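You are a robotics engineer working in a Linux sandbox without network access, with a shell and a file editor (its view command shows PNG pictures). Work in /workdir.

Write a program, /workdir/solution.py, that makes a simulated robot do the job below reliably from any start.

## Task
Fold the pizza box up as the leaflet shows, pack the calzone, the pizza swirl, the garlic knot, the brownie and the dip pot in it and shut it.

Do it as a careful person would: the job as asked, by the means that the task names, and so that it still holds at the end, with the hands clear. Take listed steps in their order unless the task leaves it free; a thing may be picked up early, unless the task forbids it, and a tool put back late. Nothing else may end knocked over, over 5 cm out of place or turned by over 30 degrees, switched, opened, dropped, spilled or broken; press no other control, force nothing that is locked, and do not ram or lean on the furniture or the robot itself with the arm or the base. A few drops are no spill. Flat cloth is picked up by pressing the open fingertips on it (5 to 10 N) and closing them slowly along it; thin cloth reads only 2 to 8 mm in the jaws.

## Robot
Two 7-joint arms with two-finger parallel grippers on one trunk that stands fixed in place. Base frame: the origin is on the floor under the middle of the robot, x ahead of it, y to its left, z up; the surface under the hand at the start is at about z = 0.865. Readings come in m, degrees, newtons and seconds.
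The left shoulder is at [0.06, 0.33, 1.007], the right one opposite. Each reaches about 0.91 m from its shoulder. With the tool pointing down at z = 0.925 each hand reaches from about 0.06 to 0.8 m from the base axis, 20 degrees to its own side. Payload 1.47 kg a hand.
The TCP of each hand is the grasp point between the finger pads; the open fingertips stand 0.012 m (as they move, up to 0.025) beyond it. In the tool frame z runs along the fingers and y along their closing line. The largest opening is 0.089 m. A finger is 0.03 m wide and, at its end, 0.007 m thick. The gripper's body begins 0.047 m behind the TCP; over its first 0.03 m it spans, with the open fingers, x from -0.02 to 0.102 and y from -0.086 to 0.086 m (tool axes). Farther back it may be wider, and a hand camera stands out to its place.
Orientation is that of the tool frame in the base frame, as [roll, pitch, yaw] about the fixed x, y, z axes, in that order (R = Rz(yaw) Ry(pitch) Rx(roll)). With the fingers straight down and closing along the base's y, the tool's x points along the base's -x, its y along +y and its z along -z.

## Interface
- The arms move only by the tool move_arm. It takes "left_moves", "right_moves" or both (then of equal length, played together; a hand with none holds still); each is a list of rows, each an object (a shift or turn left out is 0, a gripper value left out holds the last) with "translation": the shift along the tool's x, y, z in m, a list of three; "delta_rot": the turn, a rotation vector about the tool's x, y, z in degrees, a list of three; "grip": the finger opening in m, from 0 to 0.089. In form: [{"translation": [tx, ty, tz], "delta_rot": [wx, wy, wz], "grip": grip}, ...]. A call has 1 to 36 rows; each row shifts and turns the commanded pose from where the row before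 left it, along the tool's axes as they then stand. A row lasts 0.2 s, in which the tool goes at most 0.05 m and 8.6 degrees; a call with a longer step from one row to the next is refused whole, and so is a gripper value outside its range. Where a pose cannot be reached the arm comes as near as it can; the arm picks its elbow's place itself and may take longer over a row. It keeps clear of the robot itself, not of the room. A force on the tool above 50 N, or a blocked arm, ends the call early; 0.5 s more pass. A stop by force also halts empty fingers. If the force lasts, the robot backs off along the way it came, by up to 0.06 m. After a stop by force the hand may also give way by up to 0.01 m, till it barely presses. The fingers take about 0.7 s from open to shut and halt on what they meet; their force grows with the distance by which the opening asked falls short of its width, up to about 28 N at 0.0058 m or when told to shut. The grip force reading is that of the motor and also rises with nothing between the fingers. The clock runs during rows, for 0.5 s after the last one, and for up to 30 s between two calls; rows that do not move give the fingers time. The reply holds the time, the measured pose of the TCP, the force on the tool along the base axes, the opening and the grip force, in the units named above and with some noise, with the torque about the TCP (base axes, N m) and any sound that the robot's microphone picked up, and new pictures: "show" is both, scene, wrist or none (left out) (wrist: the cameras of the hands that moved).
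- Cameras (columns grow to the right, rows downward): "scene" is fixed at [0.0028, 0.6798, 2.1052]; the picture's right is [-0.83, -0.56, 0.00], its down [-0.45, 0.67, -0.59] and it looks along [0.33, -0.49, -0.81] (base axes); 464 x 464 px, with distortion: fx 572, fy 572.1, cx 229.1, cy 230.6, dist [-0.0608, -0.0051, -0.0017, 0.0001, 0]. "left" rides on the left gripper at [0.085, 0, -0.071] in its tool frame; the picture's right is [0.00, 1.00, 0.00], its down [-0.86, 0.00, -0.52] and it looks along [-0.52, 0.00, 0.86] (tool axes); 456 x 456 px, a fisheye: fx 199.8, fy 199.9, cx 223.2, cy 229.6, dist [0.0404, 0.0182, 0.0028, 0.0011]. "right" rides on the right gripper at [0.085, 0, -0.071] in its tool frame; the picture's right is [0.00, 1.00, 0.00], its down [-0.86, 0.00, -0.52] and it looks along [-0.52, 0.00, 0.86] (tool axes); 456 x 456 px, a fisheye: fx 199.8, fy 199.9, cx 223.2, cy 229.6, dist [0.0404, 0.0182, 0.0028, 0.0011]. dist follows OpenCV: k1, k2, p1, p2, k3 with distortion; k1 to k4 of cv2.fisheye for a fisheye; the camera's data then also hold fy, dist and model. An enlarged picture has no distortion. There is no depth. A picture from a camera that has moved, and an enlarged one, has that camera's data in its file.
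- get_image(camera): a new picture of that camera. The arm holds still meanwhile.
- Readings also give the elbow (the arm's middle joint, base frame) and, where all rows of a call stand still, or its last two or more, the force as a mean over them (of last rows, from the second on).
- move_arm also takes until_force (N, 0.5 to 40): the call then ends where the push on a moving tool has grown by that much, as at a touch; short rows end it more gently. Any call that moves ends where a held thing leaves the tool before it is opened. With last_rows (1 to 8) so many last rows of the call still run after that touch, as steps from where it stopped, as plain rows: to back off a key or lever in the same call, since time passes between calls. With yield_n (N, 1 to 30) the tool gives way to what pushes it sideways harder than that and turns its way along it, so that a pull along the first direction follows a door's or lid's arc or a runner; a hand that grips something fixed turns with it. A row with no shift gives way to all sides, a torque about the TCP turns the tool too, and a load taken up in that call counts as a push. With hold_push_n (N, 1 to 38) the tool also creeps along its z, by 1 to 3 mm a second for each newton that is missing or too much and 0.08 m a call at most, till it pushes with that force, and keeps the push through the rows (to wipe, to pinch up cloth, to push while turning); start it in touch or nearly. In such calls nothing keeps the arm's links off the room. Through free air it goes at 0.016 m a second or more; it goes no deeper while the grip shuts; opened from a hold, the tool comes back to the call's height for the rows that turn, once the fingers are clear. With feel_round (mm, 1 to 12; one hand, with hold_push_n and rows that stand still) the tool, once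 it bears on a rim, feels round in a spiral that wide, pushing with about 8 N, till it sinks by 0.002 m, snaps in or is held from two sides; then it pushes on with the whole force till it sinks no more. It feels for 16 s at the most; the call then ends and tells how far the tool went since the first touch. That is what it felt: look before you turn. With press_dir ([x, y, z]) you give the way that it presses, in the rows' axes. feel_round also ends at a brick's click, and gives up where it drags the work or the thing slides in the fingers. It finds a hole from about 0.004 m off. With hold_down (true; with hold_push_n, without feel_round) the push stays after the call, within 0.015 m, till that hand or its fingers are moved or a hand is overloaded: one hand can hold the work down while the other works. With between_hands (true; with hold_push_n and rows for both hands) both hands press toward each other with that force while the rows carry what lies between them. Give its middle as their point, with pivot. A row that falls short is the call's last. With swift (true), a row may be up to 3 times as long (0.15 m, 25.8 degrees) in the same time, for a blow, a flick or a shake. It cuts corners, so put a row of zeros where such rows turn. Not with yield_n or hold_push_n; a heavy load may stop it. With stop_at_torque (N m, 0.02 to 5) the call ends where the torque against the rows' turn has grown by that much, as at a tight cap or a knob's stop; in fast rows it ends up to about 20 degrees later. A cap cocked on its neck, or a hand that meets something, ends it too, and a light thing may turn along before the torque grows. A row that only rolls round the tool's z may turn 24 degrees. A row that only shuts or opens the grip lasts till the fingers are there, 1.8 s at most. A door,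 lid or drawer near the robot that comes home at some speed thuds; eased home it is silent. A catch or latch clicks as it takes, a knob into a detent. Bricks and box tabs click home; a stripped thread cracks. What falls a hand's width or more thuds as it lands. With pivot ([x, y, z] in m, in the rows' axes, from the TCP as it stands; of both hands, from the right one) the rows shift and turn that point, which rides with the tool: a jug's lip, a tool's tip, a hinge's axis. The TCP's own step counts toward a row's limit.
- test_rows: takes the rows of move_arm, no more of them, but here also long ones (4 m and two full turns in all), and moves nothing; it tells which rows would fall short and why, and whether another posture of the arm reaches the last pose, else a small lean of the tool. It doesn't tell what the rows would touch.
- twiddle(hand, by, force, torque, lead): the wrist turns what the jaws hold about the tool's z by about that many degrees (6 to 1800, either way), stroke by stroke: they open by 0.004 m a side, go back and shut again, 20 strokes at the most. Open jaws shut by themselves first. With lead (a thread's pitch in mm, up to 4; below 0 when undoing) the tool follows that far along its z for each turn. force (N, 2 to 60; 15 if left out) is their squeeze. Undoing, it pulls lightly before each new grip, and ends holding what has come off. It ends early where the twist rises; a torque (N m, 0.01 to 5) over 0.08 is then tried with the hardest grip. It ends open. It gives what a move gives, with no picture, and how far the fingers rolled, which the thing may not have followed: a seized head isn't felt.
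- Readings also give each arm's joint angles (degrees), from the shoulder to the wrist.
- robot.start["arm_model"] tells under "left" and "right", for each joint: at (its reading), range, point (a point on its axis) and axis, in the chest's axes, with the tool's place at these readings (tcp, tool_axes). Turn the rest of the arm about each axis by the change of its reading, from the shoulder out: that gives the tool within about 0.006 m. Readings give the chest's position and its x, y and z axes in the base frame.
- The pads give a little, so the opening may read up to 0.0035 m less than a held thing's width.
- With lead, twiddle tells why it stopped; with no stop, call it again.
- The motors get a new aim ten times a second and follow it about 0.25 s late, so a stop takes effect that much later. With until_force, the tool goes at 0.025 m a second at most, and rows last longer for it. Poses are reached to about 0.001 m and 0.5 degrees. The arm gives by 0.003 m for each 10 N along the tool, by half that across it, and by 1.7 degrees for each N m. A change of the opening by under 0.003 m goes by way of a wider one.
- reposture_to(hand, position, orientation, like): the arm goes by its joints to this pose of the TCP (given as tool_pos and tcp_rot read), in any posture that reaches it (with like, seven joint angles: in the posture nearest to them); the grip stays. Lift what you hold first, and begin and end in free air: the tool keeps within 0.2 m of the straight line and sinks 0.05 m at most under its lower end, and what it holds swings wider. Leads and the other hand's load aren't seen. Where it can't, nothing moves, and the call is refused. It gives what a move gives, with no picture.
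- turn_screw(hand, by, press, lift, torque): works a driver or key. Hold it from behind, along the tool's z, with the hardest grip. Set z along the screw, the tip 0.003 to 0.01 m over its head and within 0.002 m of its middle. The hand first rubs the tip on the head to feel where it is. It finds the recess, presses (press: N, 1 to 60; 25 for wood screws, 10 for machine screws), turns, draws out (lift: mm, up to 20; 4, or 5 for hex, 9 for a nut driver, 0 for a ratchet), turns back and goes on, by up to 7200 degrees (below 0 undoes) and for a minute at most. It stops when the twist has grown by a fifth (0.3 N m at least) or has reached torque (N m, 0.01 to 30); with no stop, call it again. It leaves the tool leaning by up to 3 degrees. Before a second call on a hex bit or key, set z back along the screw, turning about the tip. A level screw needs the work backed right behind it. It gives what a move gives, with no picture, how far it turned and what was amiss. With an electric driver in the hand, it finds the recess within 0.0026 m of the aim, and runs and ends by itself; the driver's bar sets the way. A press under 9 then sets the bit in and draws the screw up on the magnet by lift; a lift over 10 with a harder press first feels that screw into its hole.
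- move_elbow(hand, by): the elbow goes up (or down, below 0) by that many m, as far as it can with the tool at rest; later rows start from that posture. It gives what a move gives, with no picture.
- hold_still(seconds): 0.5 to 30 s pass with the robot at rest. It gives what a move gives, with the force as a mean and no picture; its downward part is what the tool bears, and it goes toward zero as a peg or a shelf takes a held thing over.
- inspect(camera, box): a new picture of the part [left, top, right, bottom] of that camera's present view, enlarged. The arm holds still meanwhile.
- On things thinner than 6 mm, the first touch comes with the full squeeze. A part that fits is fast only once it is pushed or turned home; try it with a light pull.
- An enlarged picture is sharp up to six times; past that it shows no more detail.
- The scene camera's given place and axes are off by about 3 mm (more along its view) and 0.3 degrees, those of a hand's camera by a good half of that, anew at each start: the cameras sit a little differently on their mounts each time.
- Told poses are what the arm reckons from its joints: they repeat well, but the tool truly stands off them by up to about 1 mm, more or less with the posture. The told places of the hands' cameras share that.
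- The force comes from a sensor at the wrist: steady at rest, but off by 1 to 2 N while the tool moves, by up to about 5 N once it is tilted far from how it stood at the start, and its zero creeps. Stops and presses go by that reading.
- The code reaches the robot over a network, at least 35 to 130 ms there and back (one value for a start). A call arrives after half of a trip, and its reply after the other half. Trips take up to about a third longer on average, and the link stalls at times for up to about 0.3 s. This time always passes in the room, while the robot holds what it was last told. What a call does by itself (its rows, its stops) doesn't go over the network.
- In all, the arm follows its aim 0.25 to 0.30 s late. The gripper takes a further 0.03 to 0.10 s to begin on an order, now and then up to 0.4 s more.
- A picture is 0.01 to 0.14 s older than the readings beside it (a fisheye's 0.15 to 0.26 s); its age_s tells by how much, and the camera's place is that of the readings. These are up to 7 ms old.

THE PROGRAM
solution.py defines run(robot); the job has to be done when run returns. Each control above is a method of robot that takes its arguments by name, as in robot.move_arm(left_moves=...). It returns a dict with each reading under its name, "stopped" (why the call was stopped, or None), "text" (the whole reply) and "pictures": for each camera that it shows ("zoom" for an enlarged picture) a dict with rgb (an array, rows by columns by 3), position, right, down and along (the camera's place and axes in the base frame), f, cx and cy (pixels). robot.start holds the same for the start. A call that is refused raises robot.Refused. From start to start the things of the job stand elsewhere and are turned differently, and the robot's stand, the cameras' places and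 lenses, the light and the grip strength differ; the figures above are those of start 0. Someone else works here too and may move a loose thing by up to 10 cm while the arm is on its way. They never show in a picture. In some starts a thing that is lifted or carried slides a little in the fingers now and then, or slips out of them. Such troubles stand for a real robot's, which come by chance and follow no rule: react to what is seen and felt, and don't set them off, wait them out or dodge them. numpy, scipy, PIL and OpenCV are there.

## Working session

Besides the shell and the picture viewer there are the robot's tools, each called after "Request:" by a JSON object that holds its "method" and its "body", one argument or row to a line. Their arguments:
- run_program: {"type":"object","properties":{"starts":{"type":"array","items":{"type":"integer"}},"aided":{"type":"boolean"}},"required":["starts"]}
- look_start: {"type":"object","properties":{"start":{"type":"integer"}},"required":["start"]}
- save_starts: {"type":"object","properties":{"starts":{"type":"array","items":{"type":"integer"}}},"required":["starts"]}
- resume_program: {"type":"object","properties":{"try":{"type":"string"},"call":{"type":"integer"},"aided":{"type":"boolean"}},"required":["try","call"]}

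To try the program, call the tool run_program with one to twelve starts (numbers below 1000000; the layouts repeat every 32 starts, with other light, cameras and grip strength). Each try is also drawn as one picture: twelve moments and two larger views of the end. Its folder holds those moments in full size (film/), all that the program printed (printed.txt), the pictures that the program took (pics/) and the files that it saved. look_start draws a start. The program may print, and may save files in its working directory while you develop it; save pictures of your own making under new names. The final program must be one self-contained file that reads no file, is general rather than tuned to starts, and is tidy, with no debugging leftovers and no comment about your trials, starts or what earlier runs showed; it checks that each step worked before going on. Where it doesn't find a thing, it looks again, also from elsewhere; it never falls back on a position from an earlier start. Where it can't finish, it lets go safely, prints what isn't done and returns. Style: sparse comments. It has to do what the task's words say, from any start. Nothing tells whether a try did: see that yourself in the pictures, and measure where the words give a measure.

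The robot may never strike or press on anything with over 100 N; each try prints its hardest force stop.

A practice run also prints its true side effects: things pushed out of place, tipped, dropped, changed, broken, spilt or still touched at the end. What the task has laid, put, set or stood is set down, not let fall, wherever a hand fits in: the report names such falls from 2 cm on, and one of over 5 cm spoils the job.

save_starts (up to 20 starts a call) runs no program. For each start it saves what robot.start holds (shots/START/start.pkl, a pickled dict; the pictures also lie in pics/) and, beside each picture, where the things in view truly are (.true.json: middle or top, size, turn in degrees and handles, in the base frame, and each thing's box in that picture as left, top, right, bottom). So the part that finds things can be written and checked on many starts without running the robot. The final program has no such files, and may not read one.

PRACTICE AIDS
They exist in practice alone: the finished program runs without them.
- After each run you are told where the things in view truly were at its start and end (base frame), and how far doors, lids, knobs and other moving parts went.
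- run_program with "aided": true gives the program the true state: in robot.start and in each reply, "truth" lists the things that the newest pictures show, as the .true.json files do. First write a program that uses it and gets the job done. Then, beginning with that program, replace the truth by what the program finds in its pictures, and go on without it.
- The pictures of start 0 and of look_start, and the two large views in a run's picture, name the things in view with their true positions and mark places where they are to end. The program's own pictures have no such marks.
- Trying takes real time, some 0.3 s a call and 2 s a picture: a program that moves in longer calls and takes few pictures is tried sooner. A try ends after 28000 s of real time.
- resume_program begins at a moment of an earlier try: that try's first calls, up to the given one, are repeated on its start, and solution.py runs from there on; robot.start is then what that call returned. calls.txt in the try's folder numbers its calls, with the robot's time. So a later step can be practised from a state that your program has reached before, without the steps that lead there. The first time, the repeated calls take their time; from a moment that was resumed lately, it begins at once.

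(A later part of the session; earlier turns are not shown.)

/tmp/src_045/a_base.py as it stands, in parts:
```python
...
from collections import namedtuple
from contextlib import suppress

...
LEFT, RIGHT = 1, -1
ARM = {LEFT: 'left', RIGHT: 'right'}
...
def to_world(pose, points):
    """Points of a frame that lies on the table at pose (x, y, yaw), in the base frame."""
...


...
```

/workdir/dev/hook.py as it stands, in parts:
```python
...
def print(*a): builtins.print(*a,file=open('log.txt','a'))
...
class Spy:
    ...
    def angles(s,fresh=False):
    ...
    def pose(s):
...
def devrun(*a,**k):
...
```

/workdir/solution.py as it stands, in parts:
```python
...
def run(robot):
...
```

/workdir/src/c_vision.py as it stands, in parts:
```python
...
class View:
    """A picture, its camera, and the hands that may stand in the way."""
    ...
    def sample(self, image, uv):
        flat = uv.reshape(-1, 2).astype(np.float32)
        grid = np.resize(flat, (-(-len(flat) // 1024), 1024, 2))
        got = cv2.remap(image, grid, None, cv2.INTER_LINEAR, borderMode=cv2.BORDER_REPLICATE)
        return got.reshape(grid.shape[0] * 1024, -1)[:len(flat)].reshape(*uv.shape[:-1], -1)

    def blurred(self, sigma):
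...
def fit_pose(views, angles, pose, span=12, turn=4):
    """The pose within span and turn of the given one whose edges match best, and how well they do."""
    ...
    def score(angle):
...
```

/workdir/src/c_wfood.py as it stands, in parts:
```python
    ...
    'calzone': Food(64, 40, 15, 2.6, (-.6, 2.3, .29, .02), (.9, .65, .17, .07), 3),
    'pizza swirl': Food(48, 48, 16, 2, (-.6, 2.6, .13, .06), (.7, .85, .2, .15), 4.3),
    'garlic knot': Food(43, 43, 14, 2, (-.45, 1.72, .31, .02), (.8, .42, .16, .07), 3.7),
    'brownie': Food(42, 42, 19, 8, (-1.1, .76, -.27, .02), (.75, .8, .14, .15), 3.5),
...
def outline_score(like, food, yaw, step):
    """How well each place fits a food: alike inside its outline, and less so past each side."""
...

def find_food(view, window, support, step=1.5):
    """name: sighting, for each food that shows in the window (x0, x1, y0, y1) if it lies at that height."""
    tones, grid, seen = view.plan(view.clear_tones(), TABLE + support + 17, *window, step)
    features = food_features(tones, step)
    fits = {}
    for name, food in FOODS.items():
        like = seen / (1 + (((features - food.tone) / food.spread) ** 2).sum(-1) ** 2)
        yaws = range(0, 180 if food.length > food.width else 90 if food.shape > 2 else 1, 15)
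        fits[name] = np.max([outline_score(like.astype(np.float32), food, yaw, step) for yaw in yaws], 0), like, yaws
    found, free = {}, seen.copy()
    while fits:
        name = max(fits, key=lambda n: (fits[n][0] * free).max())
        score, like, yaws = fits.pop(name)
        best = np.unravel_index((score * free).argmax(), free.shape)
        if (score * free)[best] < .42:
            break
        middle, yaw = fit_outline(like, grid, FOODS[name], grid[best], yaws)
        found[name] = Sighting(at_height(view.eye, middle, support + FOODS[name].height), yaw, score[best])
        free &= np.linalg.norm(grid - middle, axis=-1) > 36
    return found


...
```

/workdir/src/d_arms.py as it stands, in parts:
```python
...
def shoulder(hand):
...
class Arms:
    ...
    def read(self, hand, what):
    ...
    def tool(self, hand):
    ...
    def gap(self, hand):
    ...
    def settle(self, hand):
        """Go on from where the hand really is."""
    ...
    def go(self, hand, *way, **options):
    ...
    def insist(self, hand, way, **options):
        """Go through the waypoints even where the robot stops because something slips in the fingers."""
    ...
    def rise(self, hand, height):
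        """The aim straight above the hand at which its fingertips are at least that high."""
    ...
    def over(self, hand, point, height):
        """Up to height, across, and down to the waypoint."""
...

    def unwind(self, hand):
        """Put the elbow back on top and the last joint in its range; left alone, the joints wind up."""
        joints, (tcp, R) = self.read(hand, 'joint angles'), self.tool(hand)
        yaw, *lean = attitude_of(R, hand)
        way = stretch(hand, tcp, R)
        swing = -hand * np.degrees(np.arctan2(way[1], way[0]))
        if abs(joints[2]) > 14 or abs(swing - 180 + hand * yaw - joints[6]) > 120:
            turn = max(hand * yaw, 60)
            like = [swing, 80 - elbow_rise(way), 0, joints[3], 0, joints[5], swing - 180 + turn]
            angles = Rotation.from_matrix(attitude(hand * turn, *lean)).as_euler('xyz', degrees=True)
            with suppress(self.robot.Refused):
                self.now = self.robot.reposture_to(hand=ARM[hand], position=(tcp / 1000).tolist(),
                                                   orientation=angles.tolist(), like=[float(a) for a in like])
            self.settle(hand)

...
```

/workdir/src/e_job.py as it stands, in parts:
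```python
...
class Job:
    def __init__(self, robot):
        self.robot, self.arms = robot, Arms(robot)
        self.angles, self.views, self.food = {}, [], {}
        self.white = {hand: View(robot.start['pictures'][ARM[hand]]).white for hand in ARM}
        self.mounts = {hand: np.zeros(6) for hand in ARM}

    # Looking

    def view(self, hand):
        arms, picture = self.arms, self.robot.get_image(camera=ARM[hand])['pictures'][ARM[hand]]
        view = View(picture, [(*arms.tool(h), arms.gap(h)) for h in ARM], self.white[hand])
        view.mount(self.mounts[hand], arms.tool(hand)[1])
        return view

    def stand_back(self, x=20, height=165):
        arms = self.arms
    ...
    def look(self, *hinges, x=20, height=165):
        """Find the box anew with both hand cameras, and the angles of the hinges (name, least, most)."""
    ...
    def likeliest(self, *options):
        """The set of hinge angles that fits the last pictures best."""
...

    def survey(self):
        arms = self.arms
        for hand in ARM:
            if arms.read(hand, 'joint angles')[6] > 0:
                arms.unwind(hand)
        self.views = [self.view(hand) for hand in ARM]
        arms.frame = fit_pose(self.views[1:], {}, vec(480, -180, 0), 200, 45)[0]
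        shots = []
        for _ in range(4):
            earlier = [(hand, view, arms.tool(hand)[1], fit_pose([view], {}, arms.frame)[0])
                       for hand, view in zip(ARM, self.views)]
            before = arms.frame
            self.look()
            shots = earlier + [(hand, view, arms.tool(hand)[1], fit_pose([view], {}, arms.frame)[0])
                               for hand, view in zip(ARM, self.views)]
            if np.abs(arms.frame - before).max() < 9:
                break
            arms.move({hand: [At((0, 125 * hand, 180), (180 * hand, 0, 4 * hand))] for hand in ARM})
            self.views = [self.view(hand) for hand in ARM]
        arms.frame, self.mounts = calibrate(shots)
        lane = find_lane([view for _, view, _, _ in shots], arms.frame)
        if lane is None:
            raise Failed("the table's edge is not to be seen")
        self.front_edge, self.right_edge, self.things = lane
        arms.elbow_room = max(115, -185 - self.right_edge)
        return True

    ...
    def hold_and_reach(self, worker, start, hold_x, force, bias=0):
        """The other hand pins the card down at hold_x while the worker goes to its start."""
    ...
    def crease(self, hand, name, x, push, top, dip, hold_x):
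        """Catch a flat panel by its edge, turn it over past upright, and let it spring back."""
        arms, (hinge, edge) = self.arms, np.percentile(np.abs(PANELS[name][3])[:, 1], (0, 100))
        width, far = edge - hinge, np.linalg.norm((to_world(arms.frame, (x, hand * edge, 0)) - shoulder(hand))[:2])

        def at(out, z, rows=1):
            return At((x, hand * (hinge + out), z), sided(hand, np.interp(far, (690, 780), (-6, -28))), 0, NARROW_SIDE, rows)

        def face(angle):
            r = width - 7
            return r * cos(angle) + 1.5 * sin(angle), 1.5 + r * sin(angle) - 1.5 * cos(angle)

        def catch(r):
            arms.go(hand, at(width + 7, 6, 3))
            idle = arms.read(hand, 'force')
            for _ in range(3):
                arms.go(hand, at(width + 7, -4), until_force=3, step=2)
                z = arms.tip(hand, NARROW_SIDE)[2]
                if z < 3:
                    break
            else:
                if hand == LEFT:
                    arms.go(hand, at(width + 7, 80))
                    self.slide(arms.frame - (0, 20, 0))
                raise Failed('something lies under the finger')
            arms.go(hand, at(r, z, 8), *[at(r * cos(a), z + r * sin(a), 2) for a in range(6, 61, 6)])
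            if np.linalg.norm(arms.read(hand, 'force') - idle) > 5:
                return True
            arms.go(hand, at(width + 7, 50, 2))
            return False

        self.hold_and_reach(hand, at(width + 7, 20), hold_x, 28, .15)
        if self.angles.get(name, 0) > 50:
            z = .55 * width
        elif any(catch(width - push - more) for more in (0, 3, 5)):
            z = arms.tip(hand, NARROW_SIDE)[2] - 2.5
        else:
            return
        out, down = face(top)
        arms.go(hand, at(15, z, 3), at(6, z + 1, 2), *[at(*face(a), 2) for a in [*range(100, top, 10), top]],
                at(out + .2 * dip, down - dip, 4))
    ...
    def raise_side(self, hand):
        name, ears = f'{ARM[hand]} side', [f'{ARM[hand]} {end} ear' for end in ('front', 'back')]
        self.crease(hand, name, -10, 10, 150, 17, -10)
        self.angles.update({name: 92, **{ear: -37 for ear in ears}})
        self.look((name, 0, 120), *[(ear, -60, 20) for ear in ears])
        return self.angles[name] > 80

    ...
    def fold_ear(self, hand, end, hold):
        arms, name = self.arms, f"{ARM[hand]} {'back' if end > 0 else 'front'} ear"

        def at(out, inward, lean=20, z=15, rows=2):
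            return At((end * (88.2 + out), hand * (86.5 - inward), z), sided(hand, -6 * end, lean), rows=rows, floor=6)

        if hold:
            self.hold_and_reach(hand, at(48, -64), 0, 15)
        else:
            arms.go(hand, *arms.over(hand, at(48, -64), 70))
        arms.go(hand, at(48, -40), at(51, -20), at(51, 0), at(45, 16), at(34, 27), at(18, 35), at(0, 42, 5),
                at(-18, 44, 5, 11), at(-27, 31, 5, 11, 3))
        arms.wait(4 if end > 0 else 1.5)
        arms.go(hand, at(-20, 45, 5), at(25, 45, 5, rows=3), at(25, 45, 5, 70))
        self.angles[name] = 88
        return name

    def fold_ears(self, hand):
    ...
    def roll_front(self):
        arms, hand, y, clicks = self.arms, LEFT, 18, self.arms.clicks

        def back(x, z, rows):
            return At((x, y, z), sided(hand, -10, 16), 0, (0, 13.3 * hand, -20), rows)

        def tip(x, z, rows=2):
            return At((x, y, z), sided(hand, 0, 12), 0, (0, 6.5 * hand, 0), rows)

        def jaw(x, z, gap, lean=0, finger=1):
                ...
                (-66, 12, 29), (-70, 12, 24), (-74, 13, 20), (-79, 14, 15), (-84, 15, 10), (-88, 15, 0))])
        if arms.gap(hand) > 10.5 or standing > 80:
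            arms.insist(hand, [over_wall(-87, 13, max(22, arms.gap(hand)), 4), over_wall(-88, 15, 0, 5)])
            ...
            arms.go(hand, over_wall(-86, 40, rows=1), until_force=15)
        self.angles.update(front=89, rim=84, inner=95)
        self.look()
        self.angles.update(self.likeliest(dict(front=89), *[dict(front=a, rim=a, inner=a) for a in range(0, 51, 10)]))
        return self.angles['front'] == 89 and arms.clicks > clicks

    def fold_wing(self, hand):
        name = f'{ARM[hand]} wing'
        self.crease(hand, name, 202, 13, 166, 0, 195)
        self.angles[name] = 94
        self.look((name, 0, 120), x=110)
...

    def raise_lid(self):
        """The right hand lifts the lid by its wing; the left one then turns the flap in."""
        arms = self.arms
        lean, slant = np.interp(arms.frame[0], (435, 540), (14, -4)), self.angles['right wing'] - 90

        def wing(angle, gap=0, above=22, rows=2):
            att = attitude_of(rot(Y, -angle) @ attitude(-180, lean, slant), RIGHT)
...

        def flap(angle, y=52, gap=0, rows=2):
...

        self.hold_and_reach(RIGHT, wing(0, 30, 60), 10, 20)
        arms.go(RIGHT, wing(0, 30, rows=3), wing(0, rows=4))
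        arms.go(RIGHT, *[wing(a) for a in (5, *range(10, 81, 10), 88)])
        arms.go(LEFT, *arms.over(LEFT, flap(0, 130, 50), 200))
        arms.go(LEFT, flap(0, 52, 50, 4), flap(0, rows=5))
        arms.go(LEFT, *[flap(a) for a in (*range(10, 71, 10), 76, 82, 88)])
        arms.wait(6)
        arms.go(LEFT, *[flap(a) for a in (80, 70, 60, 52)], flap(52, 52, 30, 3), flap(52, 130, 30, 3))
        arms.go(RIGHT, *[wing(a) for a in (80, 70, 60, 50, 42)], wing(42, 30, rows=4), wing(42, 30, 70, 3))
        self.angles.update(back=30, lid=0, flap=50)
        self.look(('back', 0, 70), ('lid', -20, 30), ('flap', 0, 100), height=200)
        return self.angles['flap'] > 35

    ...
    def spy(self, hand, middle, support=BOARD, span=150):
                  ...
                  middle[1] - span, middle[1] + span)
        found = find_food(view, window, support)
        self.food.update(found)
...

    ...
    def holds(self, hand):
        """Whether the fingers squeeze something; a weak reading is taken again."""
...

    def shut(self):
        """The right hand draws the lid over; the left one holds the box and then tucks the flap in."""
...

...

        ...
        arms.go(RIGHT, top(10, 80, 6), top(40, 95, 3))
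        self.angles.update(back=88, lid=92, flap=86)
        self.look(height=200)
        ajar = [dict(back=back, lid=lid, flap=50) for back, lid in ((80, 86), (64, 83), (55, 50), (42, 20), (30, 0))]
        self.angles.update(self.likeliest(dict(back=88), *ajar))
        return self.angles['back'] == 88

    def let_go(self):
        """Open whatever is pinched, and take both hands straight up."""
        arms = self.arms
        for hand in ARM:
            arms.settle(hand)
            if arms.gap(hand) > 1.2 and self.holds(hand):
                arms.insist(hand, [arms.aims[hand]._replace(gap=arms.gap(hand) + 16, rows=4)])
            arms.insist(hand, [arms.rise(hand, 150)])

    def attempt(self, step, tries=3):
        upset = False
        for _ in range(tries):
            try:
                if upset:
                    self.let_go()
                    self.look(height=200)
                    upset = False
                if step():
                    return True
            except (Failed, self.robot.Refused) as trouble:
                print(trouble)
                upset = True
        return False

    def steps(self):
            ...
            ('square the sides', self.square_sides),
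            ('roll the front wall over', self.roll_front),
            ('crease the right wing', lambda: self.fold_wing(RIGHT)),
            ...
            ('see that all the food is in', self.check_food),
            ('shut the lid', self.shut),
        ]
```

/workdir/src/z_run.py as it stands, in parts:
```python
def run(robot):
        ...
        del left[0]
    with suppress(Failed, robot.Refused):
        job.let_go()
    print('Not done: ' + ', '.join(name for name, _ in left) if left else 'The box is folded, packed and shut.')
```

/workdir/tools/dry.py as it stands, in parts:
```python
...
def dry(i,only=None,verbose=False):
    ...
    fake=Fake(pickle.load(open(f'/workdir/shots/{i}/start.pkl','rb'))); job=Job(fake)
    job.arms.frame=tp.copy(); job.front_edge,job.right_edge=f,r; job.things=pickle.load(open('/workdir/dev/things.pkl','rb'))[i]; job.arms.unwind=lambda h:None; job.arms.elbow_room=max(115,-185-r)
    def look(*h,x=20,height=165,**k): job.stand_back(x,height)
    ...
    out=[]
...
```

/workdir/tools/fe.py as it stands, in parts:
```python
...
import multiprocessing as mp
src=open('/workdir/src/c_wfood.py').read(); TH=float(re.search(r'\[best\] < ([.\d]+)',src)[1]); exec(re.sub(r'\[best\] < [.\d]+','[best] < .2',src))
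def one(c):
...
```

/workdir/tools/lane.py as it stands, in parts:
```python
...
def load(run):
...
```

```bash
cd /workdir && cp -r src dev/src_055 && python3 - <<'E'
import re
def sub(path,pairs):
    s=open(path).read()
    for a,b in pairs:
        assert s.count(a)==1,(path,a,s.count(a))
        s=s.replace(a,b)
    open(path,'w').write(s)
sub('src/a_base.py',[("from contextlib import suppress","from contextlib import contextmanager, suppress")])
sub('src/c_vision.py',[("""        grid = np.resize(flat, (-(-len(flat) // 1024), 1024, 2))
        got = cv2.remap(image, grid, None, cv2.INTER_LINEAR, borderMode=cv2.BORDER_REPLICATE)
        return got.reshape(grid.shape[0] * 1024, -1)[:len(flat)].reshape(*uv.shape[:-1], -1)
""","""        grid, depth = np.resize(flat, (len(flat) // 1024 + 1, 1024, 2)), image.shape[2]
        got = cv2.remap(image, grid, None, cv2.INTER_LINEAR, borderMode=cv2.BORDER_REPLICATE)
        return got.reshape(-1, depth)[:len(flat)].reshape(*uv.shape[:-1], depth)
""")])
sub('src/c_wfood.py',[("(-.6, 2.6, .13, .06), (.7, .85, .2, .15)","(-.55, 2.8, .07, .085), (.8, 1.2, .48, .135)"),
('''def find_food(view, window, support, step=1.5):
    """name: sighting, for each food that shows in the window (x0, x1, y0, y1) if it lies at that height."""
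''','''def find_food(view, window, support, known=(), step=1.5):
    """name: sighting, for each food that shows in the window (x0, x1, y0, y1) if it lies at that height.

    Less evidence will do for a food where it is known to have been.
    """
'''),
("""        fits[name] = np.max([outline_score(like.astype(np.float32), food, yaw, step) for yaw in yaws], 0), like, yaws
""","""        score = np.max([outline_score(like.astype(np.float32), food, yaw, step) for yaw in yaws], 0)
        if name in known:
            score[np.linalg.norm(grid - known[name].point, axis=-1) < 25] *= 1.25
        fits[name] = score, like, yaws
""")])
sub('src/d_arms.py',[("def unwind(self, hand):","def unwind(self, hand, slack=14):"),("if abs(joints[2]) > 14 or","if abs(joints[2]) > slack or")])
sub('src/e_job.py',[
("""    # Looking
""",'''    @contextmanager
    def guarded(self):
        """Where a move is stopped or refused, let go and carry on with what follows."""
        try:
            yield
        except (Failed, self.robot.Refused) as trouble:
            print(trouble)
            self.let_go()

    def let_go(self):
        """Open whatever is pinched, take both hands straight up, and turn a flipped wrist back."""
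        arms = self.arms
        for hand in ARM:
            arms.settle(hand)
            flipped = arms.read(hand, 'joint angles')[5] < 0
            with suppress(Failed, self.robot.Refused):
                if arms.gap(hand) > 1.2 and self.holds(hand):
                    arms.insist(hand, [arms.aims[hand]._replace(gap=arms.gap(hand) + 16, rows=4)])
                arms.insist(hand, [arms.rise(hand, 260 if flipped else 150)])
            if flipped:
                arms.unwind(hand, 0)

    # Looking
'''),
('''    def let_go(self):
        """Open whatever is pinched, and take both hands straight up."""
        arms = self.arms
        for hand in ARM:
            arms.settle(hand)
            if arms.gap(hand) > 1.2 and self.holds(hand):
                arms.insist(hand, [arms.aims[hand]._replace(gap=arms.gap(hand) + 16, rows=4)])
            arms.insist(hand, [arms.rise(hand, 150)])

    def attempt(self, step, tries=3):
        upset = False
        for _ in range(tries):
            try:
                if upset:
                    self.let_go()
                    self.look(height=200)
                    upset = False
                if step():
                    return True
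            except (Failed, self.robot.Refused) as trouble:
                print(trouble)
                upset = True
        return False
''','''    def close_box(self):
        with self.guarded():
            self.shut_lid()
        self.angles.update(back=88, lid=92, flap=86)
        self.look(height=200)
        ajar = [dict(back=back, lid=lid, flap=50) for back, lid in ((80, 86), (64, 83), (55, 50), (42, 20), (30, 0))]
        self.angles.update(self.likeliest(dict(back=88), *ajar))
        return self.angles['back'] == 88

    # The whole job

    def attempt(self, step, tries=3):
        upset = False
        for _ in range(tries):
            with self.guarded():
                if upset:
                    self.look(height=200)
                upset = True
                if step():
                    return True
                upset = False
        return False
'''),
("""        self.angles.update(back=88, lid=92, flap=86)
        self.look(height=200)
        ajar = [dict(back=back, lid=lid, flap=50) for back, lid in ((80, 86), (64, 83), (55, 50), (42, 20), (30, 0))]
        self.angles.update(self.likeliest(dict(back=88), *ajar))
        return self.angles['back'] == 88

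    def close_box""","""
    def close_box"""),
("    def shut(self):","    def shut_lid(self):"),("('shut the lid', self.shut)","('shut the lid', self.close_box)"),
("found = find_food(view, window, support)","found = find_food(view, window, support, self.food)"),
# crease
("""        width, far = edge - hinge, np.linalg.norm((to_world(arms.frame, (x, hand * edge, 0)) - shoulder(hand))[:2])
""","""        width, standing = edge - hinge, self.angles.get(name, 0)
        far = np.linalg.norm((to_world(arms.frame, (x, hand * edge, 0)) - shoulder(hand))[:2])
"""),
("if np.linalg.norm(arms.read(hand, 'force') - idle) > 5:","if standing > 20 or np.linalg.norm(arms.read(hand, 'force') - idle) > 5:"),
("if self.angles.get(name, 0) > 50:","if standing > 50:"),
("""        self.crease(hand, name, -10, 10, 150, 17, -10)
""","""        with self.guarded():
            self.crease(hand, name, -10, 10, 150, 17, -10)
"""),
("""        self.crease(hand, name, 202, 13, 166, 0, 195)
""","""        with self.guarded():
            self.crease(hand, name, 202, 13, 166, 0, 195)
"""),
# roll
("arms, hand, y, clicks = self.arms, LEFT, 18, self.arms.clicks","arms, hand, y = self.arms, LEFT, 18"),
("""        self.angles.update(front=89, rim=84, inner=95)
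""","""
    def fold_front(self):
        clicks = self.arms.clicks
        with self.guarded():
            self.roll_front()
        self.angles.update(front=89, rim=84, inner=95)
"""),
("and arms.clicks > clicks","and self.arms.clicks > clicks"),("('roll the front wall over', self.roll_front)","('roll the front wall over', self.fold_front)"),
# lid
('''    def raise_lid(self):
        """The right hand lifts the lid by its wing; the left one then turns the flap in."""
        arms = self.arms
''','''    def crease_lid(self):
        """The right hand lifts the lid by its wing; the left one then turns the flap in."""
        arms, rest, bent = self.arms, self.angles.get('back', 0), self.angles.get('flap', 0)
'''),
("""        self.hold_and_reach(RIGHT, wing(0, 30, 60), 10, 20)
        arms.go(RIGHT, wing(0, 30, rows=3), wing(0, rows=4))
        arms.go(RIGHT, *[wing(a) for a in (5, *range(10, 81, 10), 88)])
        arms.go(LEFT, *arms.over(LEFT, flap(0, 130, 50), 200))
        arms.go(LEFT, flap(0, 52, 50, 4), flap(0, rows=5))
        arms.go(LEFT, *[flap(a) for a in (*range(10, 71, 10), 76, 82, 88)])
""","""        self.hold_and_reach(RIGHT, wing(rest, 30, 60), 10, 20)
        # With the elbow off to the inside, the lift would lead the wrist through its straight pose.
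        arms.unwind(RIGHT, 5)
        arms.go(RIGHT, wing(rest, 30, 60), wing(rest, 30, rows=3), wing(rest, rows=4))
        arms.go(RIGHT, *[wing(a) for a in (5, *range(10, 81, 10), 88) if a > rest])
        arms.go(LEFT, *arms.over(LEFT, flap(bent, 130, 50), 200))
        arms.go(LEFT, flap(bent, 52, 50, 4), flap(bent, rows=5))
        arms.go(LEFT, *[flap(max(a, bent)) for a in (*range(10, 71, 10), 76, 82, 88)])
"""),
("""        self.angles.update(back=30, lid=0, flap=50)
""","""
    def raise_lid(self):
        with self.guarded():
            self.crease_lid()
        self.angles.update(back=30, lid=0, flap=50)
"""),
])
sub('src/z_run.py',[("""    with suppress(Failed, robot.Refused):
        job.let_go()
""","""    job.let_go()
""")])
E
cat /tmp/knot.txt; grep -n "def fold_ears" -A8 src/e_job.py; python3 - <<'E'
import pickle,glob,numpy as np
for f in sorted(glob.glob('/workdir/runs/0[45][0-9]_start*/joints.pkl')):
    J=pickle.load(open(f,'rb'))
    for h in ('left','right'):
        q=np.array([j[h+'_joint angles'] for j in J if h+'_joint angles' in j]); t=[j['time_s'] for j in J if h+'_joint angles' in j]
        if len(q) and (q[:,5].min()<8 or abs(q[:,2]).max()>45): print(f[14:-11],h,'J6min',q[:,5].min(),round(t[q[:,5].argmin()]),'J3',q[abs(q[:,2]).argmax(),2],round(t[abs(q[:,2]).argmax()]))
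E
```

```text
212:    def fold_ears(self, hand):
213-        ears = [self.fold_ear(hand, 1, True), self.fold_ear(hand, -1, False)]
214-        self.look((f'{ARM[hand]} side', 70, 110), *[(ear, -50, 130) for ear in ears])
215-        return all(self.angles[ear] > 70 for ear in ears)
216-
217-    def square_sides(self):
218-        arms = self.arms
219-
220-        def at(hand, y, z, rows=1):
042_start12 right J6min 46.3 152 J3 -83.7 49
042_start23 right J6min 44.5 60 J3 -130.6 198
042_start30 left J6min 26.6 203 J3 -66.9 196
042_start30 right J6min 42.7 23 J3 -58.8 50
043_start12 right J6min 46.1 67 J3 -59.1 48
043_start20 left J6min 31.7 199 J3 131.6 237
043_start30 left J6min 26.1 199 J3 -115.9 485
043_start30 right J6min -71.4 356 J3 -76.1 344
045_start12 right J6min 18.7 379 J3 -55.0 14
045_start20 right J6min 26.0 348 J3 47.2 421
045_start23 left J6min 21.7 304 J3 -60.6 253
045_start28 right J6min 33.5 382 J3 -58.7 13
045_start30 left J6min 27.0 204 J3 -46.6 12
045_start7 left J6min 20.2 35 J3 -104.7 54
046_start12 left J6min 33.5 243 J3 -59.6 274
049_start22 left J6min 27.1 200 J3 116.0 238
049_start34 left J6min 29.2 606 J3 117.7 230
049_start38 right J6min 37.6 331 J3 48.1 410
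055_start24 left J6min 25.6 209 J3 -70.2 15
055_start42 left J6min 28.9 603 J3 114.9 238
055_start42 right J6min 27.6 368 J3 46.3 447
055_start46 right J6min -94.9 369 J3 78.1 361
055_start50 left J6min 28.9 576 J3 126.8 477
055_start50 right J6min 36.5 351 J3 63.3 440
055_start51 left J6min 25.8 208 J3 45.7 494
```

```bash
cd /workdir && python3 - <<'E'
def sub(path,pairs):
    s=open(path).read()
    for a,b in pairs:
        assert s.count(a)==1,(path,a,s.count(a))
        s=s.replace(a,b)
    open(path,'w').write(s)
sub('src/e_job.py',[
("""        arms, name = self.arms, f"{ARM[hand]} {'back' if end > 0 else 'front'} ear"
""","""        arms = self.arms
"""),
("""        self.angles[name] = 88
        return name
""",""),
("""        ears = [self.fold_ear(hand, 1, True), self.fold_ear(hand, -1, False)]
        self.look((f'{ARM[hand]} side', 70, 110), *[(ear, -50, 130) for ear in ears])
        return all(self.angles[ear] > 70 for ear in ears)
""","""        ears = {f'{ARM[hand]} back ear': 1, f'{ARM[hand]} front ear': -1}
        with self.guarded():
            for turn, end in enumerate(end for ear, end in ears.items() if self.angles[ear] <= 70):
                self.fold_ear(hand, end, turn == 0)
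        self.angles.update(dict.fromkeys(ears, 88))
        self.look((f'{ARM[hand]} side', 70, 110), *[(ear, -50, 130) for ear in ears])
        return all(self.angles[ear] > 70 for ear in ears)
"""),
("""        shots = []
        for _ in range(4):
            earlier = [(hand, view, arms.tool(hand)[1], fit_pose([view], {}, arms.frame)[0])
                       for hand, view in zip(ARM, self.views)]
            before = arms.frame
            self.look()
            shots = earlier + [(hand, view, arms.tool(hand)[1], fit_pose([view], {}, arms.frame)[0])
                               for hand, view in zip(ARM, self.views)]
""","""        for _ in range(4):
            before, shots = arms.frame, fitted()
            self.look()
            shots += fitted()
"""),
("""    def survey(self):
        arms = self.arms
""","""    def survey(self):
        \"\"\"Find the flat box, the table's edges and what else is on it, and calibrate the hand cameras on the box.\"\"\"
        arms = self.arms

        def fitted():
            return [(hand, view, arms.tool(hand)[1], fit_pose([view], {}, arms.frame)[0]) for hand, view in zip(ARM, self.views)]

"""),
])
E
cat /tmp/knot.txt; python3 tools/dry.py '[3,14]' '[3,4,11,18]' 2>&1 | tail -20; grep "^STATE" runs/055_start35/log.txt | cut -c1-60 | tail -2;  grep "^STATE" runs/055_start46/log.txt | cut -c1-60 | tail -1; grep "^STATE" runs/055_start49/log.txt | cut -c1-60 | tail -7
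```

```text
3 3 turn the left ears in t28 arm135 hand17 handarm75 near376 far-626 j640 lean-22 leaflet229 low60 yaw50 wall169
3 4 turn the right ears in t28 arm136 hand16 handarm92 near284 far-602 j643 lean-22 leaflet229 low60 yaw50 wall103
Traceback (most recent call last):
  File "/workdir/tools/dry.py", line 87, in <module>
    for i in L: dry(i,only,True)
                ~~~^^^^^^^^^^^^^
  File "/workdir/tools/dry.py", line 75, in dry
    fake.rec=[]; t=fake.t; step()
                           ~~~~^^
  File "/workdir/src/e_job.py", line 318, in raise_lid
    self.crease_lid()
    ~~~~~~~~~~~~~~~^^
  File "/workdir/src/e_job.py", line 306, in crease_lid
    arms.unwind(RIGHT, 5)
    ~~~~~~~~~~~^^^^^^^^^^
TypeError: dry.<locals>.<lambda>() takes 1 positional argument but 2 were given
STATE 89 {'frame': [434.56, -169.75, 0.0], 'angles': {'right
STATE 101 {'frame': [435.0, -169.81, 0.31], 'angles': {'righ
STATE 114 {'frame': [437.31, -170.12, -1.92], 'angles': {'ri
STATE 120 {'frame': [446.17, -150.54, -0.29], 'angles': {'ri
STATE 134 {'frame': [448.42, -154.92, 0.33], 'angles': {'rig
STATE 162 {'frame': [448.42, -154.92, 0.33], 'angles': {'rig
STATE 180 {'frame': [448.42, -154.92, 0.33], 'angles': {'rig
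STATE 202 {'frame': [448.42, -154.92, 0.33], 'angles': {'rig
STATE 223 {'frame': [448.42, -154.92, 0.33], 'angles': {'rig
STATE 243 {'frame': [448.42, -154.92, 0.33], 'angles': {'rig
```

```bash
cd /workdir && sed -i 's/job.arms.unwind=lambda h:None/job.arms.unwind=lambda *h:None/' tools/dry.py && python3 tools/dry.py '[3,14]' '[11,18]' 2>&1 | tail -20 | cut -c1-200; cat /tmp/knot.txt
cat > rs2 <<'E'
#!/bin/bash
# ./rs2 "run_start STATEcall time first last extra_angles [frame]" ... : one dev solution for several resumes, chosen by robot time
python3 - "$@" <<'P'
import sys
o='def run(robot):\n    C=[\n'
for a in sys.argv[1:]:
    d,call,t,first,last,ang,*fr=a.split('|')
    S=[l for l in open(f'/workdir/runs/{d}/log.txt') if l.startswith(f'STATE {call} ')][-1].split(' ',2)[2].strip()
    o+=f'({t},{first},{last},{S},{ang},{fr[0] if fr else None}),\n'
o+="""]
    t,first,last,S,ang,fr=min(C,key=lambda c:abs(c[0]-robot.start['time_s'])); S['angles'].update(ang)
    if fr: S['frame']=fr
    devrun(robot,first,last,S)
"""
open('/tmp/rs2.py','w').write(o)
P
/workdir/mk /tmp/rs2.py
E
chmod +x rs2; ./rs2 "055_start35|101|324|9|9|{'left wing':37}|[437.1,-167.1,-1.4]" "055_start46|114|361|11|11|dict(back=30,lid=0,flap=50)"; sed -n '113p' runs/055_start35/calls.txt; sed -n '125p' runs/055_start46/calls.txt
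```

```text
3 11 raise the lid and turn its flap in t42 arm141 hand31 handarm104 near243 far-619 j611 lean-85 leaflet138 low60 yaw48 wall154
3 18 shut the lid t58 arm168 hand31 handarm89 near374 far-626 j629 lean-25 leaflet102 low64 yaw30 wall147
3 [ 435. -175.    0.] t618 n244
14 11 raise the lid and turn its flap in t42 arm141 hand31 handarm104 near243 far-619 j611 lean-85 leaflet186 low60 yaw48 wall97
14 18 shut the lid t58 arm168 hand31 handarm89 near374 far-626 j629 lean-25 leaflet150 low64 yaw30 wall90
14 [ 435. -175.    0.] t622 n244
113 324.3 s get_image
125 361.0 s move_arm
```

Request:
{"method": "resume_program", "body": {
  "try": "055_start35",
  "call": 113,
  "aided": true
}}

```text
start 35: the program ran to its end; ended at 324 s after 0 calls; force stops 0; side effects: none; picture: runs/056_start35/film.png
truly, at the start (base frame, m): pizza box middle [0.465, -0.267, 0.866], turned -82.0 degrees; calzone middle [0.435, 0.162, 0.888], turned -6.0 degrees; pizza box inside top [0.467, -0.267, 0.868], turned -82.0 degrees; pizza swirl middle [0.45, 0.003, 0.886], turned -96.0 degrees; garlic knot middle [0.37, 0.019, 0.888], turned -96.0 degrees; brownie middle [0.383, 0.096, 0.887], turned -96.0 degrees; dip pot middle [0.464, 0.082, 0.888], turned -96.0 degrees; serving board middle [0.422, 0.089, 0.871], turned -100.0 degrees; pizza box left front ear middle [0.333, -0.175, 0.866], turned to -0.0 degrees (shut 90.0, open 0.0); pizza box wall top middle [0.323, -0.288, 0.866], turned to -0.0 degrees (shut 90.0, open 0.0); pizza box front wall middle [0.35, -0.284, 0.866], turned to -0.0 degrees (shut 90.0, open 0.0); pizza box inner wall middle [0.296, -0.291, 0.866], turned to -0.0 degrees (shut 90.0, open 0.0); pizza box left side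 middle [0.449, -0.158, 0.866], turned to 0.0 degrees (shut 90.0, open 0.0); pizza box right front ear middle [0.364, -0.393, 0.866], turned to -0.0 degrees (shut 90.0, open 0.0); slice of bread middle [0.645, 0.14, 0.893], turned -80.0 degrees; pizza box right side middle [0.481, -0.377, 0.866], turned to 0.0 degrees (shut 90.0, open 0.0)
truly, at the end (base frame, m): pizza box middle [0.438, -0.168, 0.867], turned -92.0 degrees; calzone middle [0.435, 0.162, 0.888], turned -6.0 degrees; pizza box inside top [0.439, -0.168, 0.868], turned -92.0 degrees; pizza swirl middle [0.45, 0.003, 0.886], turned -96.0 degrees; garlic knot middle [0.37, 0.019, 0.888], turned -96.0 degrees; brownie middle [0.383, 0.096, 0.887], turned -96.0 degrees; dip pot middle [0.464, 0.082, 0.888], turned -96.0 degrees; pizza box left back ear middle [0.528, -0.111, 0.89], turned to 88.6 degrees (shut 90.0, open 0.0); pizza box right back ear middle [0.525, -0.23, 0.89], turned to 88.1 degrees (shut 90.0, open 0.0); pizza box left side middle [0.44, -0.082, 0.891], turned to 90.6 degrees (shut 90.0, open 0.0); pizza box right side middle [0.435, -0.255, 0.891], turned to 90.1 degrees (shut 90.0, open 0.0); pizza box right lid wing middle [0.665, -0.255, 0.885], turned to 94.6 degrees (shut 90.0, open 0.0); pizza box left lid wing middle [0.67, -0.077, 0.877], turned to 34.9 degrees (shut 90.0, open 0.0); pizza box back wall middle [0.553, -0.171, 0.867], turned to -0.1 degrees (shut 90.0, open 0.0); pizza box lid middle [0.664, -0.175, 0.866], turned to 0.1 degrees (shut 90.0, open 0.0); pizza box left front ear middle [0.351, -0.109, 0.89], turned to 89.6 degrees (shut 90.0, open 0.0)
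truly, parts that move: pizza box left front ear turns from 90 (shut) to 0 (open) degrees: -0 at the start, -65.3 to 157.9 on the way, 89.6 at the end; pizza box wall top turns from 90 (shut) to 0 (open) degrees: -0 at the start, -0 to 92.5 on the way, 81.4 at the end; pizza box front wall turns from 90 (shut) to 0 (open) degrees: -0 at the start, -0 to 90.5 on the way, 89.5 at the end; pizza box inner wall turns from 90 (shut) to 0 (open) degrees: -0 at the start, -0 to 108.9 on the way, 97.6 at the end; pizza box left side turns from 90 (shut) to 0 (open) degrees: 0 at the start, 0 to 156.8 on the way, 90.6 at the end; pizza box right front ear turns from 90 (shut) to 0 (open) degrees: -0 at the start, -69.4 to 155.5 on the way, 89.6 at the end; pizza box right side turns from 90 (shut) to 0 (open) degrees: 0 at the start, 0 to 158 on the way, 90.1 at the end; pizza box left back ear turns from 90 (shut) to 0 (open) degrees: 0 at the start, -65.3 to 153.8 on the way, 88.6 at the end
```

Request:
{"method": "resume_program", "body": {
  "try": "055_start46",
  "call": 125,
  "aided": true
}}

```text
start 46: the program ran to its end; ended at 361 s after 0 calls; force stops 0; side effects: none; picture: runs/057_start46/film.png
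truly, at the start (base frame, m): pizza box middle [0.527, -0.24, 0.866], turned -61.0 degrees; calzone middle [0.473, 0.202, 0.888], turned -1.0 degrees; pizza box inside top [0.529, -0.239, 0.868], turned -61.0 degrees; pizza swirl middle [0.502, 0.045, 0.886], turned -91.0 degrees; garlic knot middle [0.42, 0.054, 0.888], turned -91.0 degrees; brownie middle [0.427, 0.131, 0.887], turned -91.0 degrees; dip pot middle [0.509, 0.125, 0.888], turned -91.0 degrees; serving board middle [0.467, 0.128, 0.871], turned -95.0 degrees; pizza box left front ear middle [0.371, -0.201, 0.866], turned to -0.0 degrees (shut 90.0, open 0.0); pizza box left side middle [0.473, -0.144, 0.866], turned to 0.0 degrees (shut 90.0, open 0.0); pizza box front wall middle [0.426, -0.297, 0.866], turned to -0.0 degrees (shut 90.0, open 0.0); pizza box wall top middle [0.403, -0.31, 0.866], turned to -0.0 degrees (shut 90.0, open 0.0); pizza box inner wall middle [0.379, -0.324, 0.866], turned to 0.0 degrees (shut 90.0, open 0.0); pizza box left back ear middle [0.574, -0.087, 0.866], turned to 0.0 degrees (shut 90.0, open 0.0); pizza box back wall middle [0.628, -0.183, 0.866], turned to -0.0 degrees (shut 90.0, open 0.0); slice of bread middle [0.695, 0.19, 0.893], turned -80.0 degrees
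truly, at the end (base frame, m): pizza box middle [0.438, -0.172, 0.866], turned -91.0 degrees; calzone middle [0.473, 0.202, 0.888], turned -1.0 degrees; pizza box inside top [0.44, -0.172, 0.868], turned -91.0 degrees; pizza swirl middle [0.502, 0.045, 0.886], turned -91.0 degrees; garlic knot middle [0.42, 0.054, 0.888], turned -91.0 degrees; brownie middle [0.427, 0.131, 0.887], turned -91.0 degrees; dip pot middle [0.509, 0.125, 0.888], turned -91.0 degrees; pizza box right lid wing middle [0.643, -0.255, 0.946], turned to 96.2 degrees (shut 90.0, open 0.0); pizza box right back ear middle [0.526, -0.233, 0.89], turned to 89.1 degrees (shut 90.0, open 0.0); pizza box lid middle [0.65, -0.176, 0.928], turned to -0.8 degrees (shut 90.0, open 0.0); pizza box back wall middle [0.551, -0.174, 0.878], turned to 27.5 degrees (shut 90.0, open 0.0); pizza box right side middle [0.437, -0.259, 0.891], turned to 90.0 degrees (shut 90.0, open 0.0); pizza box left back ear middle [0.528, -0.114, 0.89], turned to 88.3 degrees (shut 90.0, open 0.0); pizza box left lid wing middle [0.645, -0.095, 0.946], turned to 93.8 degrees (shut 90.0, open 0.0); pizza box lid flap middle [0.731, -0.177, 0.985], turned to 49.4 degrees (shut 90.0, open 0.0); pizza box left side middle [0.44, -0.086, 0.891], turned to 90.5 degrees (shut 90.0, open 0.0)
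truly, parts that move: pizza box left front ear turns from 90 (shut) to 0 (open) degrees: -0 at the start, -68.5 to 156.5 on the way, 89.6 at the end; pizza box left side turns from 90 (shut) to 0 (open) degrees: 0 at the start, 0 to 157.7 on the way, 90.5 at the end; pizza box front wall turns from 90 (shut) to 0 (open) degrees: -0 at the start, -0 to 90.5 on the way, 89.4 at the end; pizza box wall top turns from 90 (shut) to 0 (open) degrees: -0 at the start, -0 to 92.5 on the way, 83.8 at the end; pizza box inner wall turns from 90 (shut) to 0 (open) degrees: 0 at the start, 0 to 109.7 on the way, 95.3 at the end; pizza box left back ear turns from 90 (shut) to 0 (open) degrees: 0 at the start, -68.5 to 153 on the way, 88.3 at the end; pizza box back wall turns from 90 (shut) to 0 (open) degrees: -0 at the start, -0.2 to 86.8 on the way, 27.5 at the end; pizza box right side turns from 90 (shut) to 0 (open) degrees: 0 at the start, 0 to 158 on the way, 90 at the end
```

```bash
cd /workdir; cat runs/056_start35/log.txt | cut -c1-300; cat /tmp/knot.txt; grep -n "def __init__" -A6 src/e_job.py
```

```text
EXC Traceback (most recent call last):
  File "solution.py", line 1354, in devrun
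    try: return devrun0(*a,**k)
                ~~~~~~~^^^^^^^^
  File "solution.py", line 1358, in devrun0
    spy=Spy(robot); job=spy.job=Job(spy)
                                ~~~^^^^^
  File "solution.py", line 701, in __init__
    self.white = {hand: View(robot.start['pictures'][ARM[hand]]).white for hand in ARM}
                             ~~~~~~~~~~~~~~~~~~~~~~~^^^^^^^^^^^
KeyError: 'left'

garlic knot {} [-0.51  1.42  0.32  0.03] [10.31  0.73  0.16  0.05] true [0.54 0.56 0.65 0.7 ] bg [0.17 0.13 0.09] other [0.23 0.2  0.18]
19:    def __init__(self, robot):
20-        self.robot, self.arms = robot, Arms(robot)
21-        self.angles, self.views, self.food = {}, [], {}
22-        self.white = {hand: View(robot.start['pictures'][ARM[hand]]).white for hand in ARM}
23-        self.mounts = {hand: np.zeros(6) for hand in ARM}
24-
25-    @contextmanager
```

```bash
cd /workdir && python3 - <<'E'
def sub(path,pairs):
    s=open(path).read()
    for a,b in pairs:
        assert s.count(a)==1,(path,a,s.count(a))
        s=s.replace(a,b)
    open(path,'w').write(s)
sub('src/e_job.py',[("""        self.angles, self.views, self.food = {}, [], {}
        self.white = {hand: View(robot.start['pictures'][ARM[hand]]).white for hand in ARM}
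""","""        self.angles, self.views, self.food, self.white = {}, [], {}, {}
"""),
("""        for hand in ARM:
            if arms.read(hand, 'joint angles')[6] > 0:
""","""        for hand in ARM:
            self.white[hand] = View(self.robot.start['pictures'][ARM[hand]]).white
            if arms.read(hand, 'joint angles')[6] > 0:
""")])
sub('src/c_wfood.py',[("(-.45, 1.72, .31, .02), (.8, .42, .16, .07)","(-.5, 1.48, .32, .03), (2, .7, .16, .05)")])
E
./rs2 "055_start35|101|324|9|9|{'left wing':37}|[437.1,-167.1,-1.4]" "055_start46|114|361|11|11|dict(back=30,lid=0,flap=50)"; (python3 tools/fe.py > /tmp/fe.txt 2>&1 &)
```

```text
(no output)
```

Request:
{"method": "resume_program", "body": {
  "try": "055_start35",
  "call": 113,
  "aided": true
}}

```text
start 35: the program ran to its end; ended at 361 s after 12 calls; force stops 0; side effects: none; picture: runs/058_start35/film.png
truly, at the start (base frame, m): pizza box middle [0.465, -0.267, 0.866], turned -82.0 degrees; calzone middle [0.435, 0.162, 0.888], turned -6.0 degrees; pizza box inside top [0.467, -0.267, 0.868], turned -82.0 degrees; pizza swirl middle [0.45, 0.003, 0.886], turned -96.0 degrees; garlic knot middle [0.37, 0.019, 0.888], turned -96.0 degrees; brownie middle [0.383, 0.096, 0.887], turned -96.0 degrees; dip pot middle [0.464, 0.082, 0.888], turned -96.0 degrees; serving board middle [0.422, 0.089, 0.871], turned -100.0 degrees; pizza box left front ear middle [0.333, -0.175, 0.866], turned to -0.0 degrees (shut 90.0, open 0.0); pizza box wall top middle [0.323, -0.288, 0.866], turned to -0.0 degrees (shut 90.0, open 0.0); pizza box front wall middle [0.35, -0.284, 0.866], turned to -0.0 degrees (shut 90.0, open 0.0); pizza box inner wall middle [0.296, -0.291, 0.866],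 turned to -0.0 degrees (shut 90.0, open 0.0); pizza box left side middle [0.449, -0.158, 0.866], turned to 0.0 degrees (shut 90.0, open 0.0); pizza box right front ear middle [0.364, -0.393, 0.866], turned to -0.0 degrees (shut 90.0, open 0.0); slice of bread middle [0.645, 0.14, 0.893], turned -80.0 degrees; pizza box right side middle [0.481, -0.377, 0.866], turned to 0.0 degrees (shut 90.0, open 0.0)
truly, at the end (base frame, m): pizza box middle [0.438, -0.168, 0.867], turned -92.0 degrees; calzone middle [0.435, 0.162, 0.888], turned -6.0 degrees; pizza box inside top [0.439, -0.168, 0.868], turned -92.0 degrees; pizza swirl middle [0.45, 0.003, 0.886], turned -96.0 degrees; garlic knot middle [0.37, 0.019, 0.888], turned -96.0 degrees; brownie middle [0.383, 0.096, 0.887], turned -96.0 degrees; dip pot middle [0.464, 0.082, 0.888], turned -96.0 degrees; pizza box left back ear middle [0.528, -0.111, 0.89], turned to 88.6 degrees (shut 90.0, open 0.0); pizza box right back ear middle [0.525, -0.23, 0.891], turned to 88.1 degrees (shut 90.0, open 0.0); pizza box left side middle [0.44, -0.082, 0.891], turned to 90.6 degrees (shut 90.0, open 0.0); pizza box right side middle [0.435, -0.255, 0.891], turned to 90.1 degrees (shut 90.0, open 0.0); pizza box left lid wing middle [0.669, -0.094, 0.885], turned to 94.4 degrees (shut 90.0, open 0.0); pizza box right lid wing middle [0.665, -0.255, 0.885], turned to 94.6 degrees (shut 90.0, open 0.0); pizza box back wall middle [0.553, -0.171, 0.867], turned to -0.2 degrees (shut 90.0, open 0.0); pizza box lid middle [0.664, -0.175, 0.866], turned to 0.1 degrees (shut 90.0, open 0.0); serving board middle [0.422, 0.089, 0.871], turned -100.0 degrees
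truly, parts that move: pizza box left front ear turns from 90 (shut) to 0 (open) degrees: -0 at the start, -0 to -0 on the way, -0 at the end; pizza box wall top turns from 90 (shut) to 0 (open) degrees: -0 at the start, -0 to -0 on the way, -0 at the end; pizza box front wall turns from 90 (shut) to 0 (open) degrees: -0 at the start, -0 to -0 on the way, -0 at the end; pizza box inner wall turns from 90 (shut) to 0 (open) degrees: -0 at the start, -0 to -0 on the way, -0 at the end; pizza box left side turns from 90 (shut) to 0 (open) degrees: 0 at the start, 0 to 90.6 on the way, 90.6 at the end; pizza box right front ear turns from 90 (shut) to 0 (open) degrees: -0 at the start, -0 to -0 on the way, -0 at the end; pizza box right side turns from 90 (shut) to 0 (open) degrees: 0 at the start, 0 to 90.1 on the way, 90.1 at the end; pizza box left back ear turns from 90 (shut) to 0 (open) degrees: 88.6 at the start, 88.6 to 88.6 on the way, 88.6 at the end
```

Request:
{"method": "resume_program", "body": {
  "try": "055_start46",
  "call": 125,
  "aided": true
}}

```text
start 46: the program ran to its end; ended at 410 s after 15 calls; force stops 0; side effects: none; picture: runs/059_start46/film.png
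truly, at the start (base frame, m): pizza box middle [0.527, -0.24, 0.866], turned -61.0 degrees; calzone middle [0.473, 0.202, 0.888], turned -1.0 degrees; pizza box inside top [0.529, -0.239, 0.868], turned -61.0 degrees; pizza swirl middle [0.502, 0.045, 0.886], turned -91.0 degrees; garlic knot middle [0.42, 0.054, 0.888], turned -91.0 degrees; brownie middle [0.427, 0.131, 0.887], turned -91.0 degrees; dip pot middle [0.509, 0.125, 0.888], turned -91.0 degrees; serving board middle [0.467, 0.128, 0.871], turned -95.0 degrees; pizza box left front ear middle [0.371, -0.201, 0.866], turned to -0.0 degrees (shut 90.0, open 0.0); pizza box left side middle [0.473, -0.144, 0.866], turned to 0.0 degrees (shut 90.0, open 0.0); pizza box front wall middle [0.426, -0.297, 0.866], turned to -0.0 degrees (shut 90.0, open 0.0); pizza box wall top middle [0.403, -0.31, 0.866], turned to -0.0 degrees (shut 90.0, open 0.0); pizza box inner wall middle [0.379, -0.324, 0.866], turned to 0.0 degrees (shut 90.0, open 0.0); pizza box left back ear middle [0.574, -0.087, 0.866], turned to 0.0 degrees (shut 90.0, open 0.0); pizza box back wall middle [0.628, -0.183, 0.866], turned to -0.0 degrees (shut 90.0, open 0.0); slice of bread middle [0.695, 0.19, 0.893], turned -80.0 degrees
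truly, at the end (base frame, m): pizza box middle [0.439, -0.172, 0.866], turned -91.0 degrees; calzone middle [0.473, 0.202, 0.888], turned -1.0 degrees; pizza box inside top [0.441, -0.172, 0.868], turned -91.0 degrees; pizza swirl middle [0.502, 0.045, 0.886], turned -91.0 degrees; garlic knot middle [0.42, 0.054, 0.888], turned -91.0 degrees; brownie middle [0.427, 0.131, 0.887], turned -91.0 degrees; dip pot middle [0.509, 0.125, 0.888], turned -91.0 degrees; pizza box right side middle [0.437, -0.259, 0.891], turned to 90.0 degrees (shut 90.0, open 0.0); pizza box left side middle [0.441, -0.086, 0.891], turned to 90.5 degrees (shut 90.0, open 0.0); pizza box right back ear middle [0.526, -0.234, 0.89], turned to 89.1 degrees (shut 90.0, open 0.0); pizza box left back ear middle [0.529, -0.115, 0.89], turned to 88.3 degrees (shut 90.0, open 0.0); pizza box left lid wing middle [0.642, -0.096, 0.952], turned to 93.5 degrees (shut 90.0, open 0.0); pizza box right lid wing middle [0.639, -0.257, 0.952], turned to 96.2 degrees (shut 90.0, open 0.0); pizza box wall top middle [0.35, -0.17, 0.915], turned to 83.8 degrees (shut 90.0, open 0.0); pizza box inner wall middle [0.354, -0.17, 0.892], turned to 95.3 degrees (shut 90.0, open 0.0); pizza box front wall middle [0.347, -0.17, 0.891], turned to 89.4 degrees (shut 90.0, open 0.0)
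truly, parts that move: pizza box left front ear turns from 90 (shut) to 0 (open) degrees: -0 at the start, -0 to -0 on the way, -0 at the end; pizza box left side turns from 90 (shut) to 0 (open) degrees: 0 at the start, 0 to 90.5 on the way, 90.5 at the end; pizza box front wall turns from 90 (shut) to 0 (open) degrees: -0 at the start, -0 to 89.4 on the way, 89.4 at the end; pizza box wall top turns from 90 (shut) to 0 (open) degrees: -0 at the start, -0 to 83.8 on the way, 83.8 at the end; pizza box inner wall turns from 90 (shut) to 0 (open) degrees: 0 at the start, 0 to 95.3 on the way, 95.3 at the end; pizza box left back ear turns from 90 (shut) to 0 (open) degrees: 0 at the start, 0 to 89.4 on the way, 88.3 at the end; pizza box back wall turns from 90 (shut) to 0 (open) degrees: -0 at the start, -0 to 85.8 on the way, 30.4 at the end; pizza box right lid wing turns from 90 (shut) to 0 (open) degrees: 96.2 at the start, 95.1 to 97.4 on the way, 96.2 at the end
```

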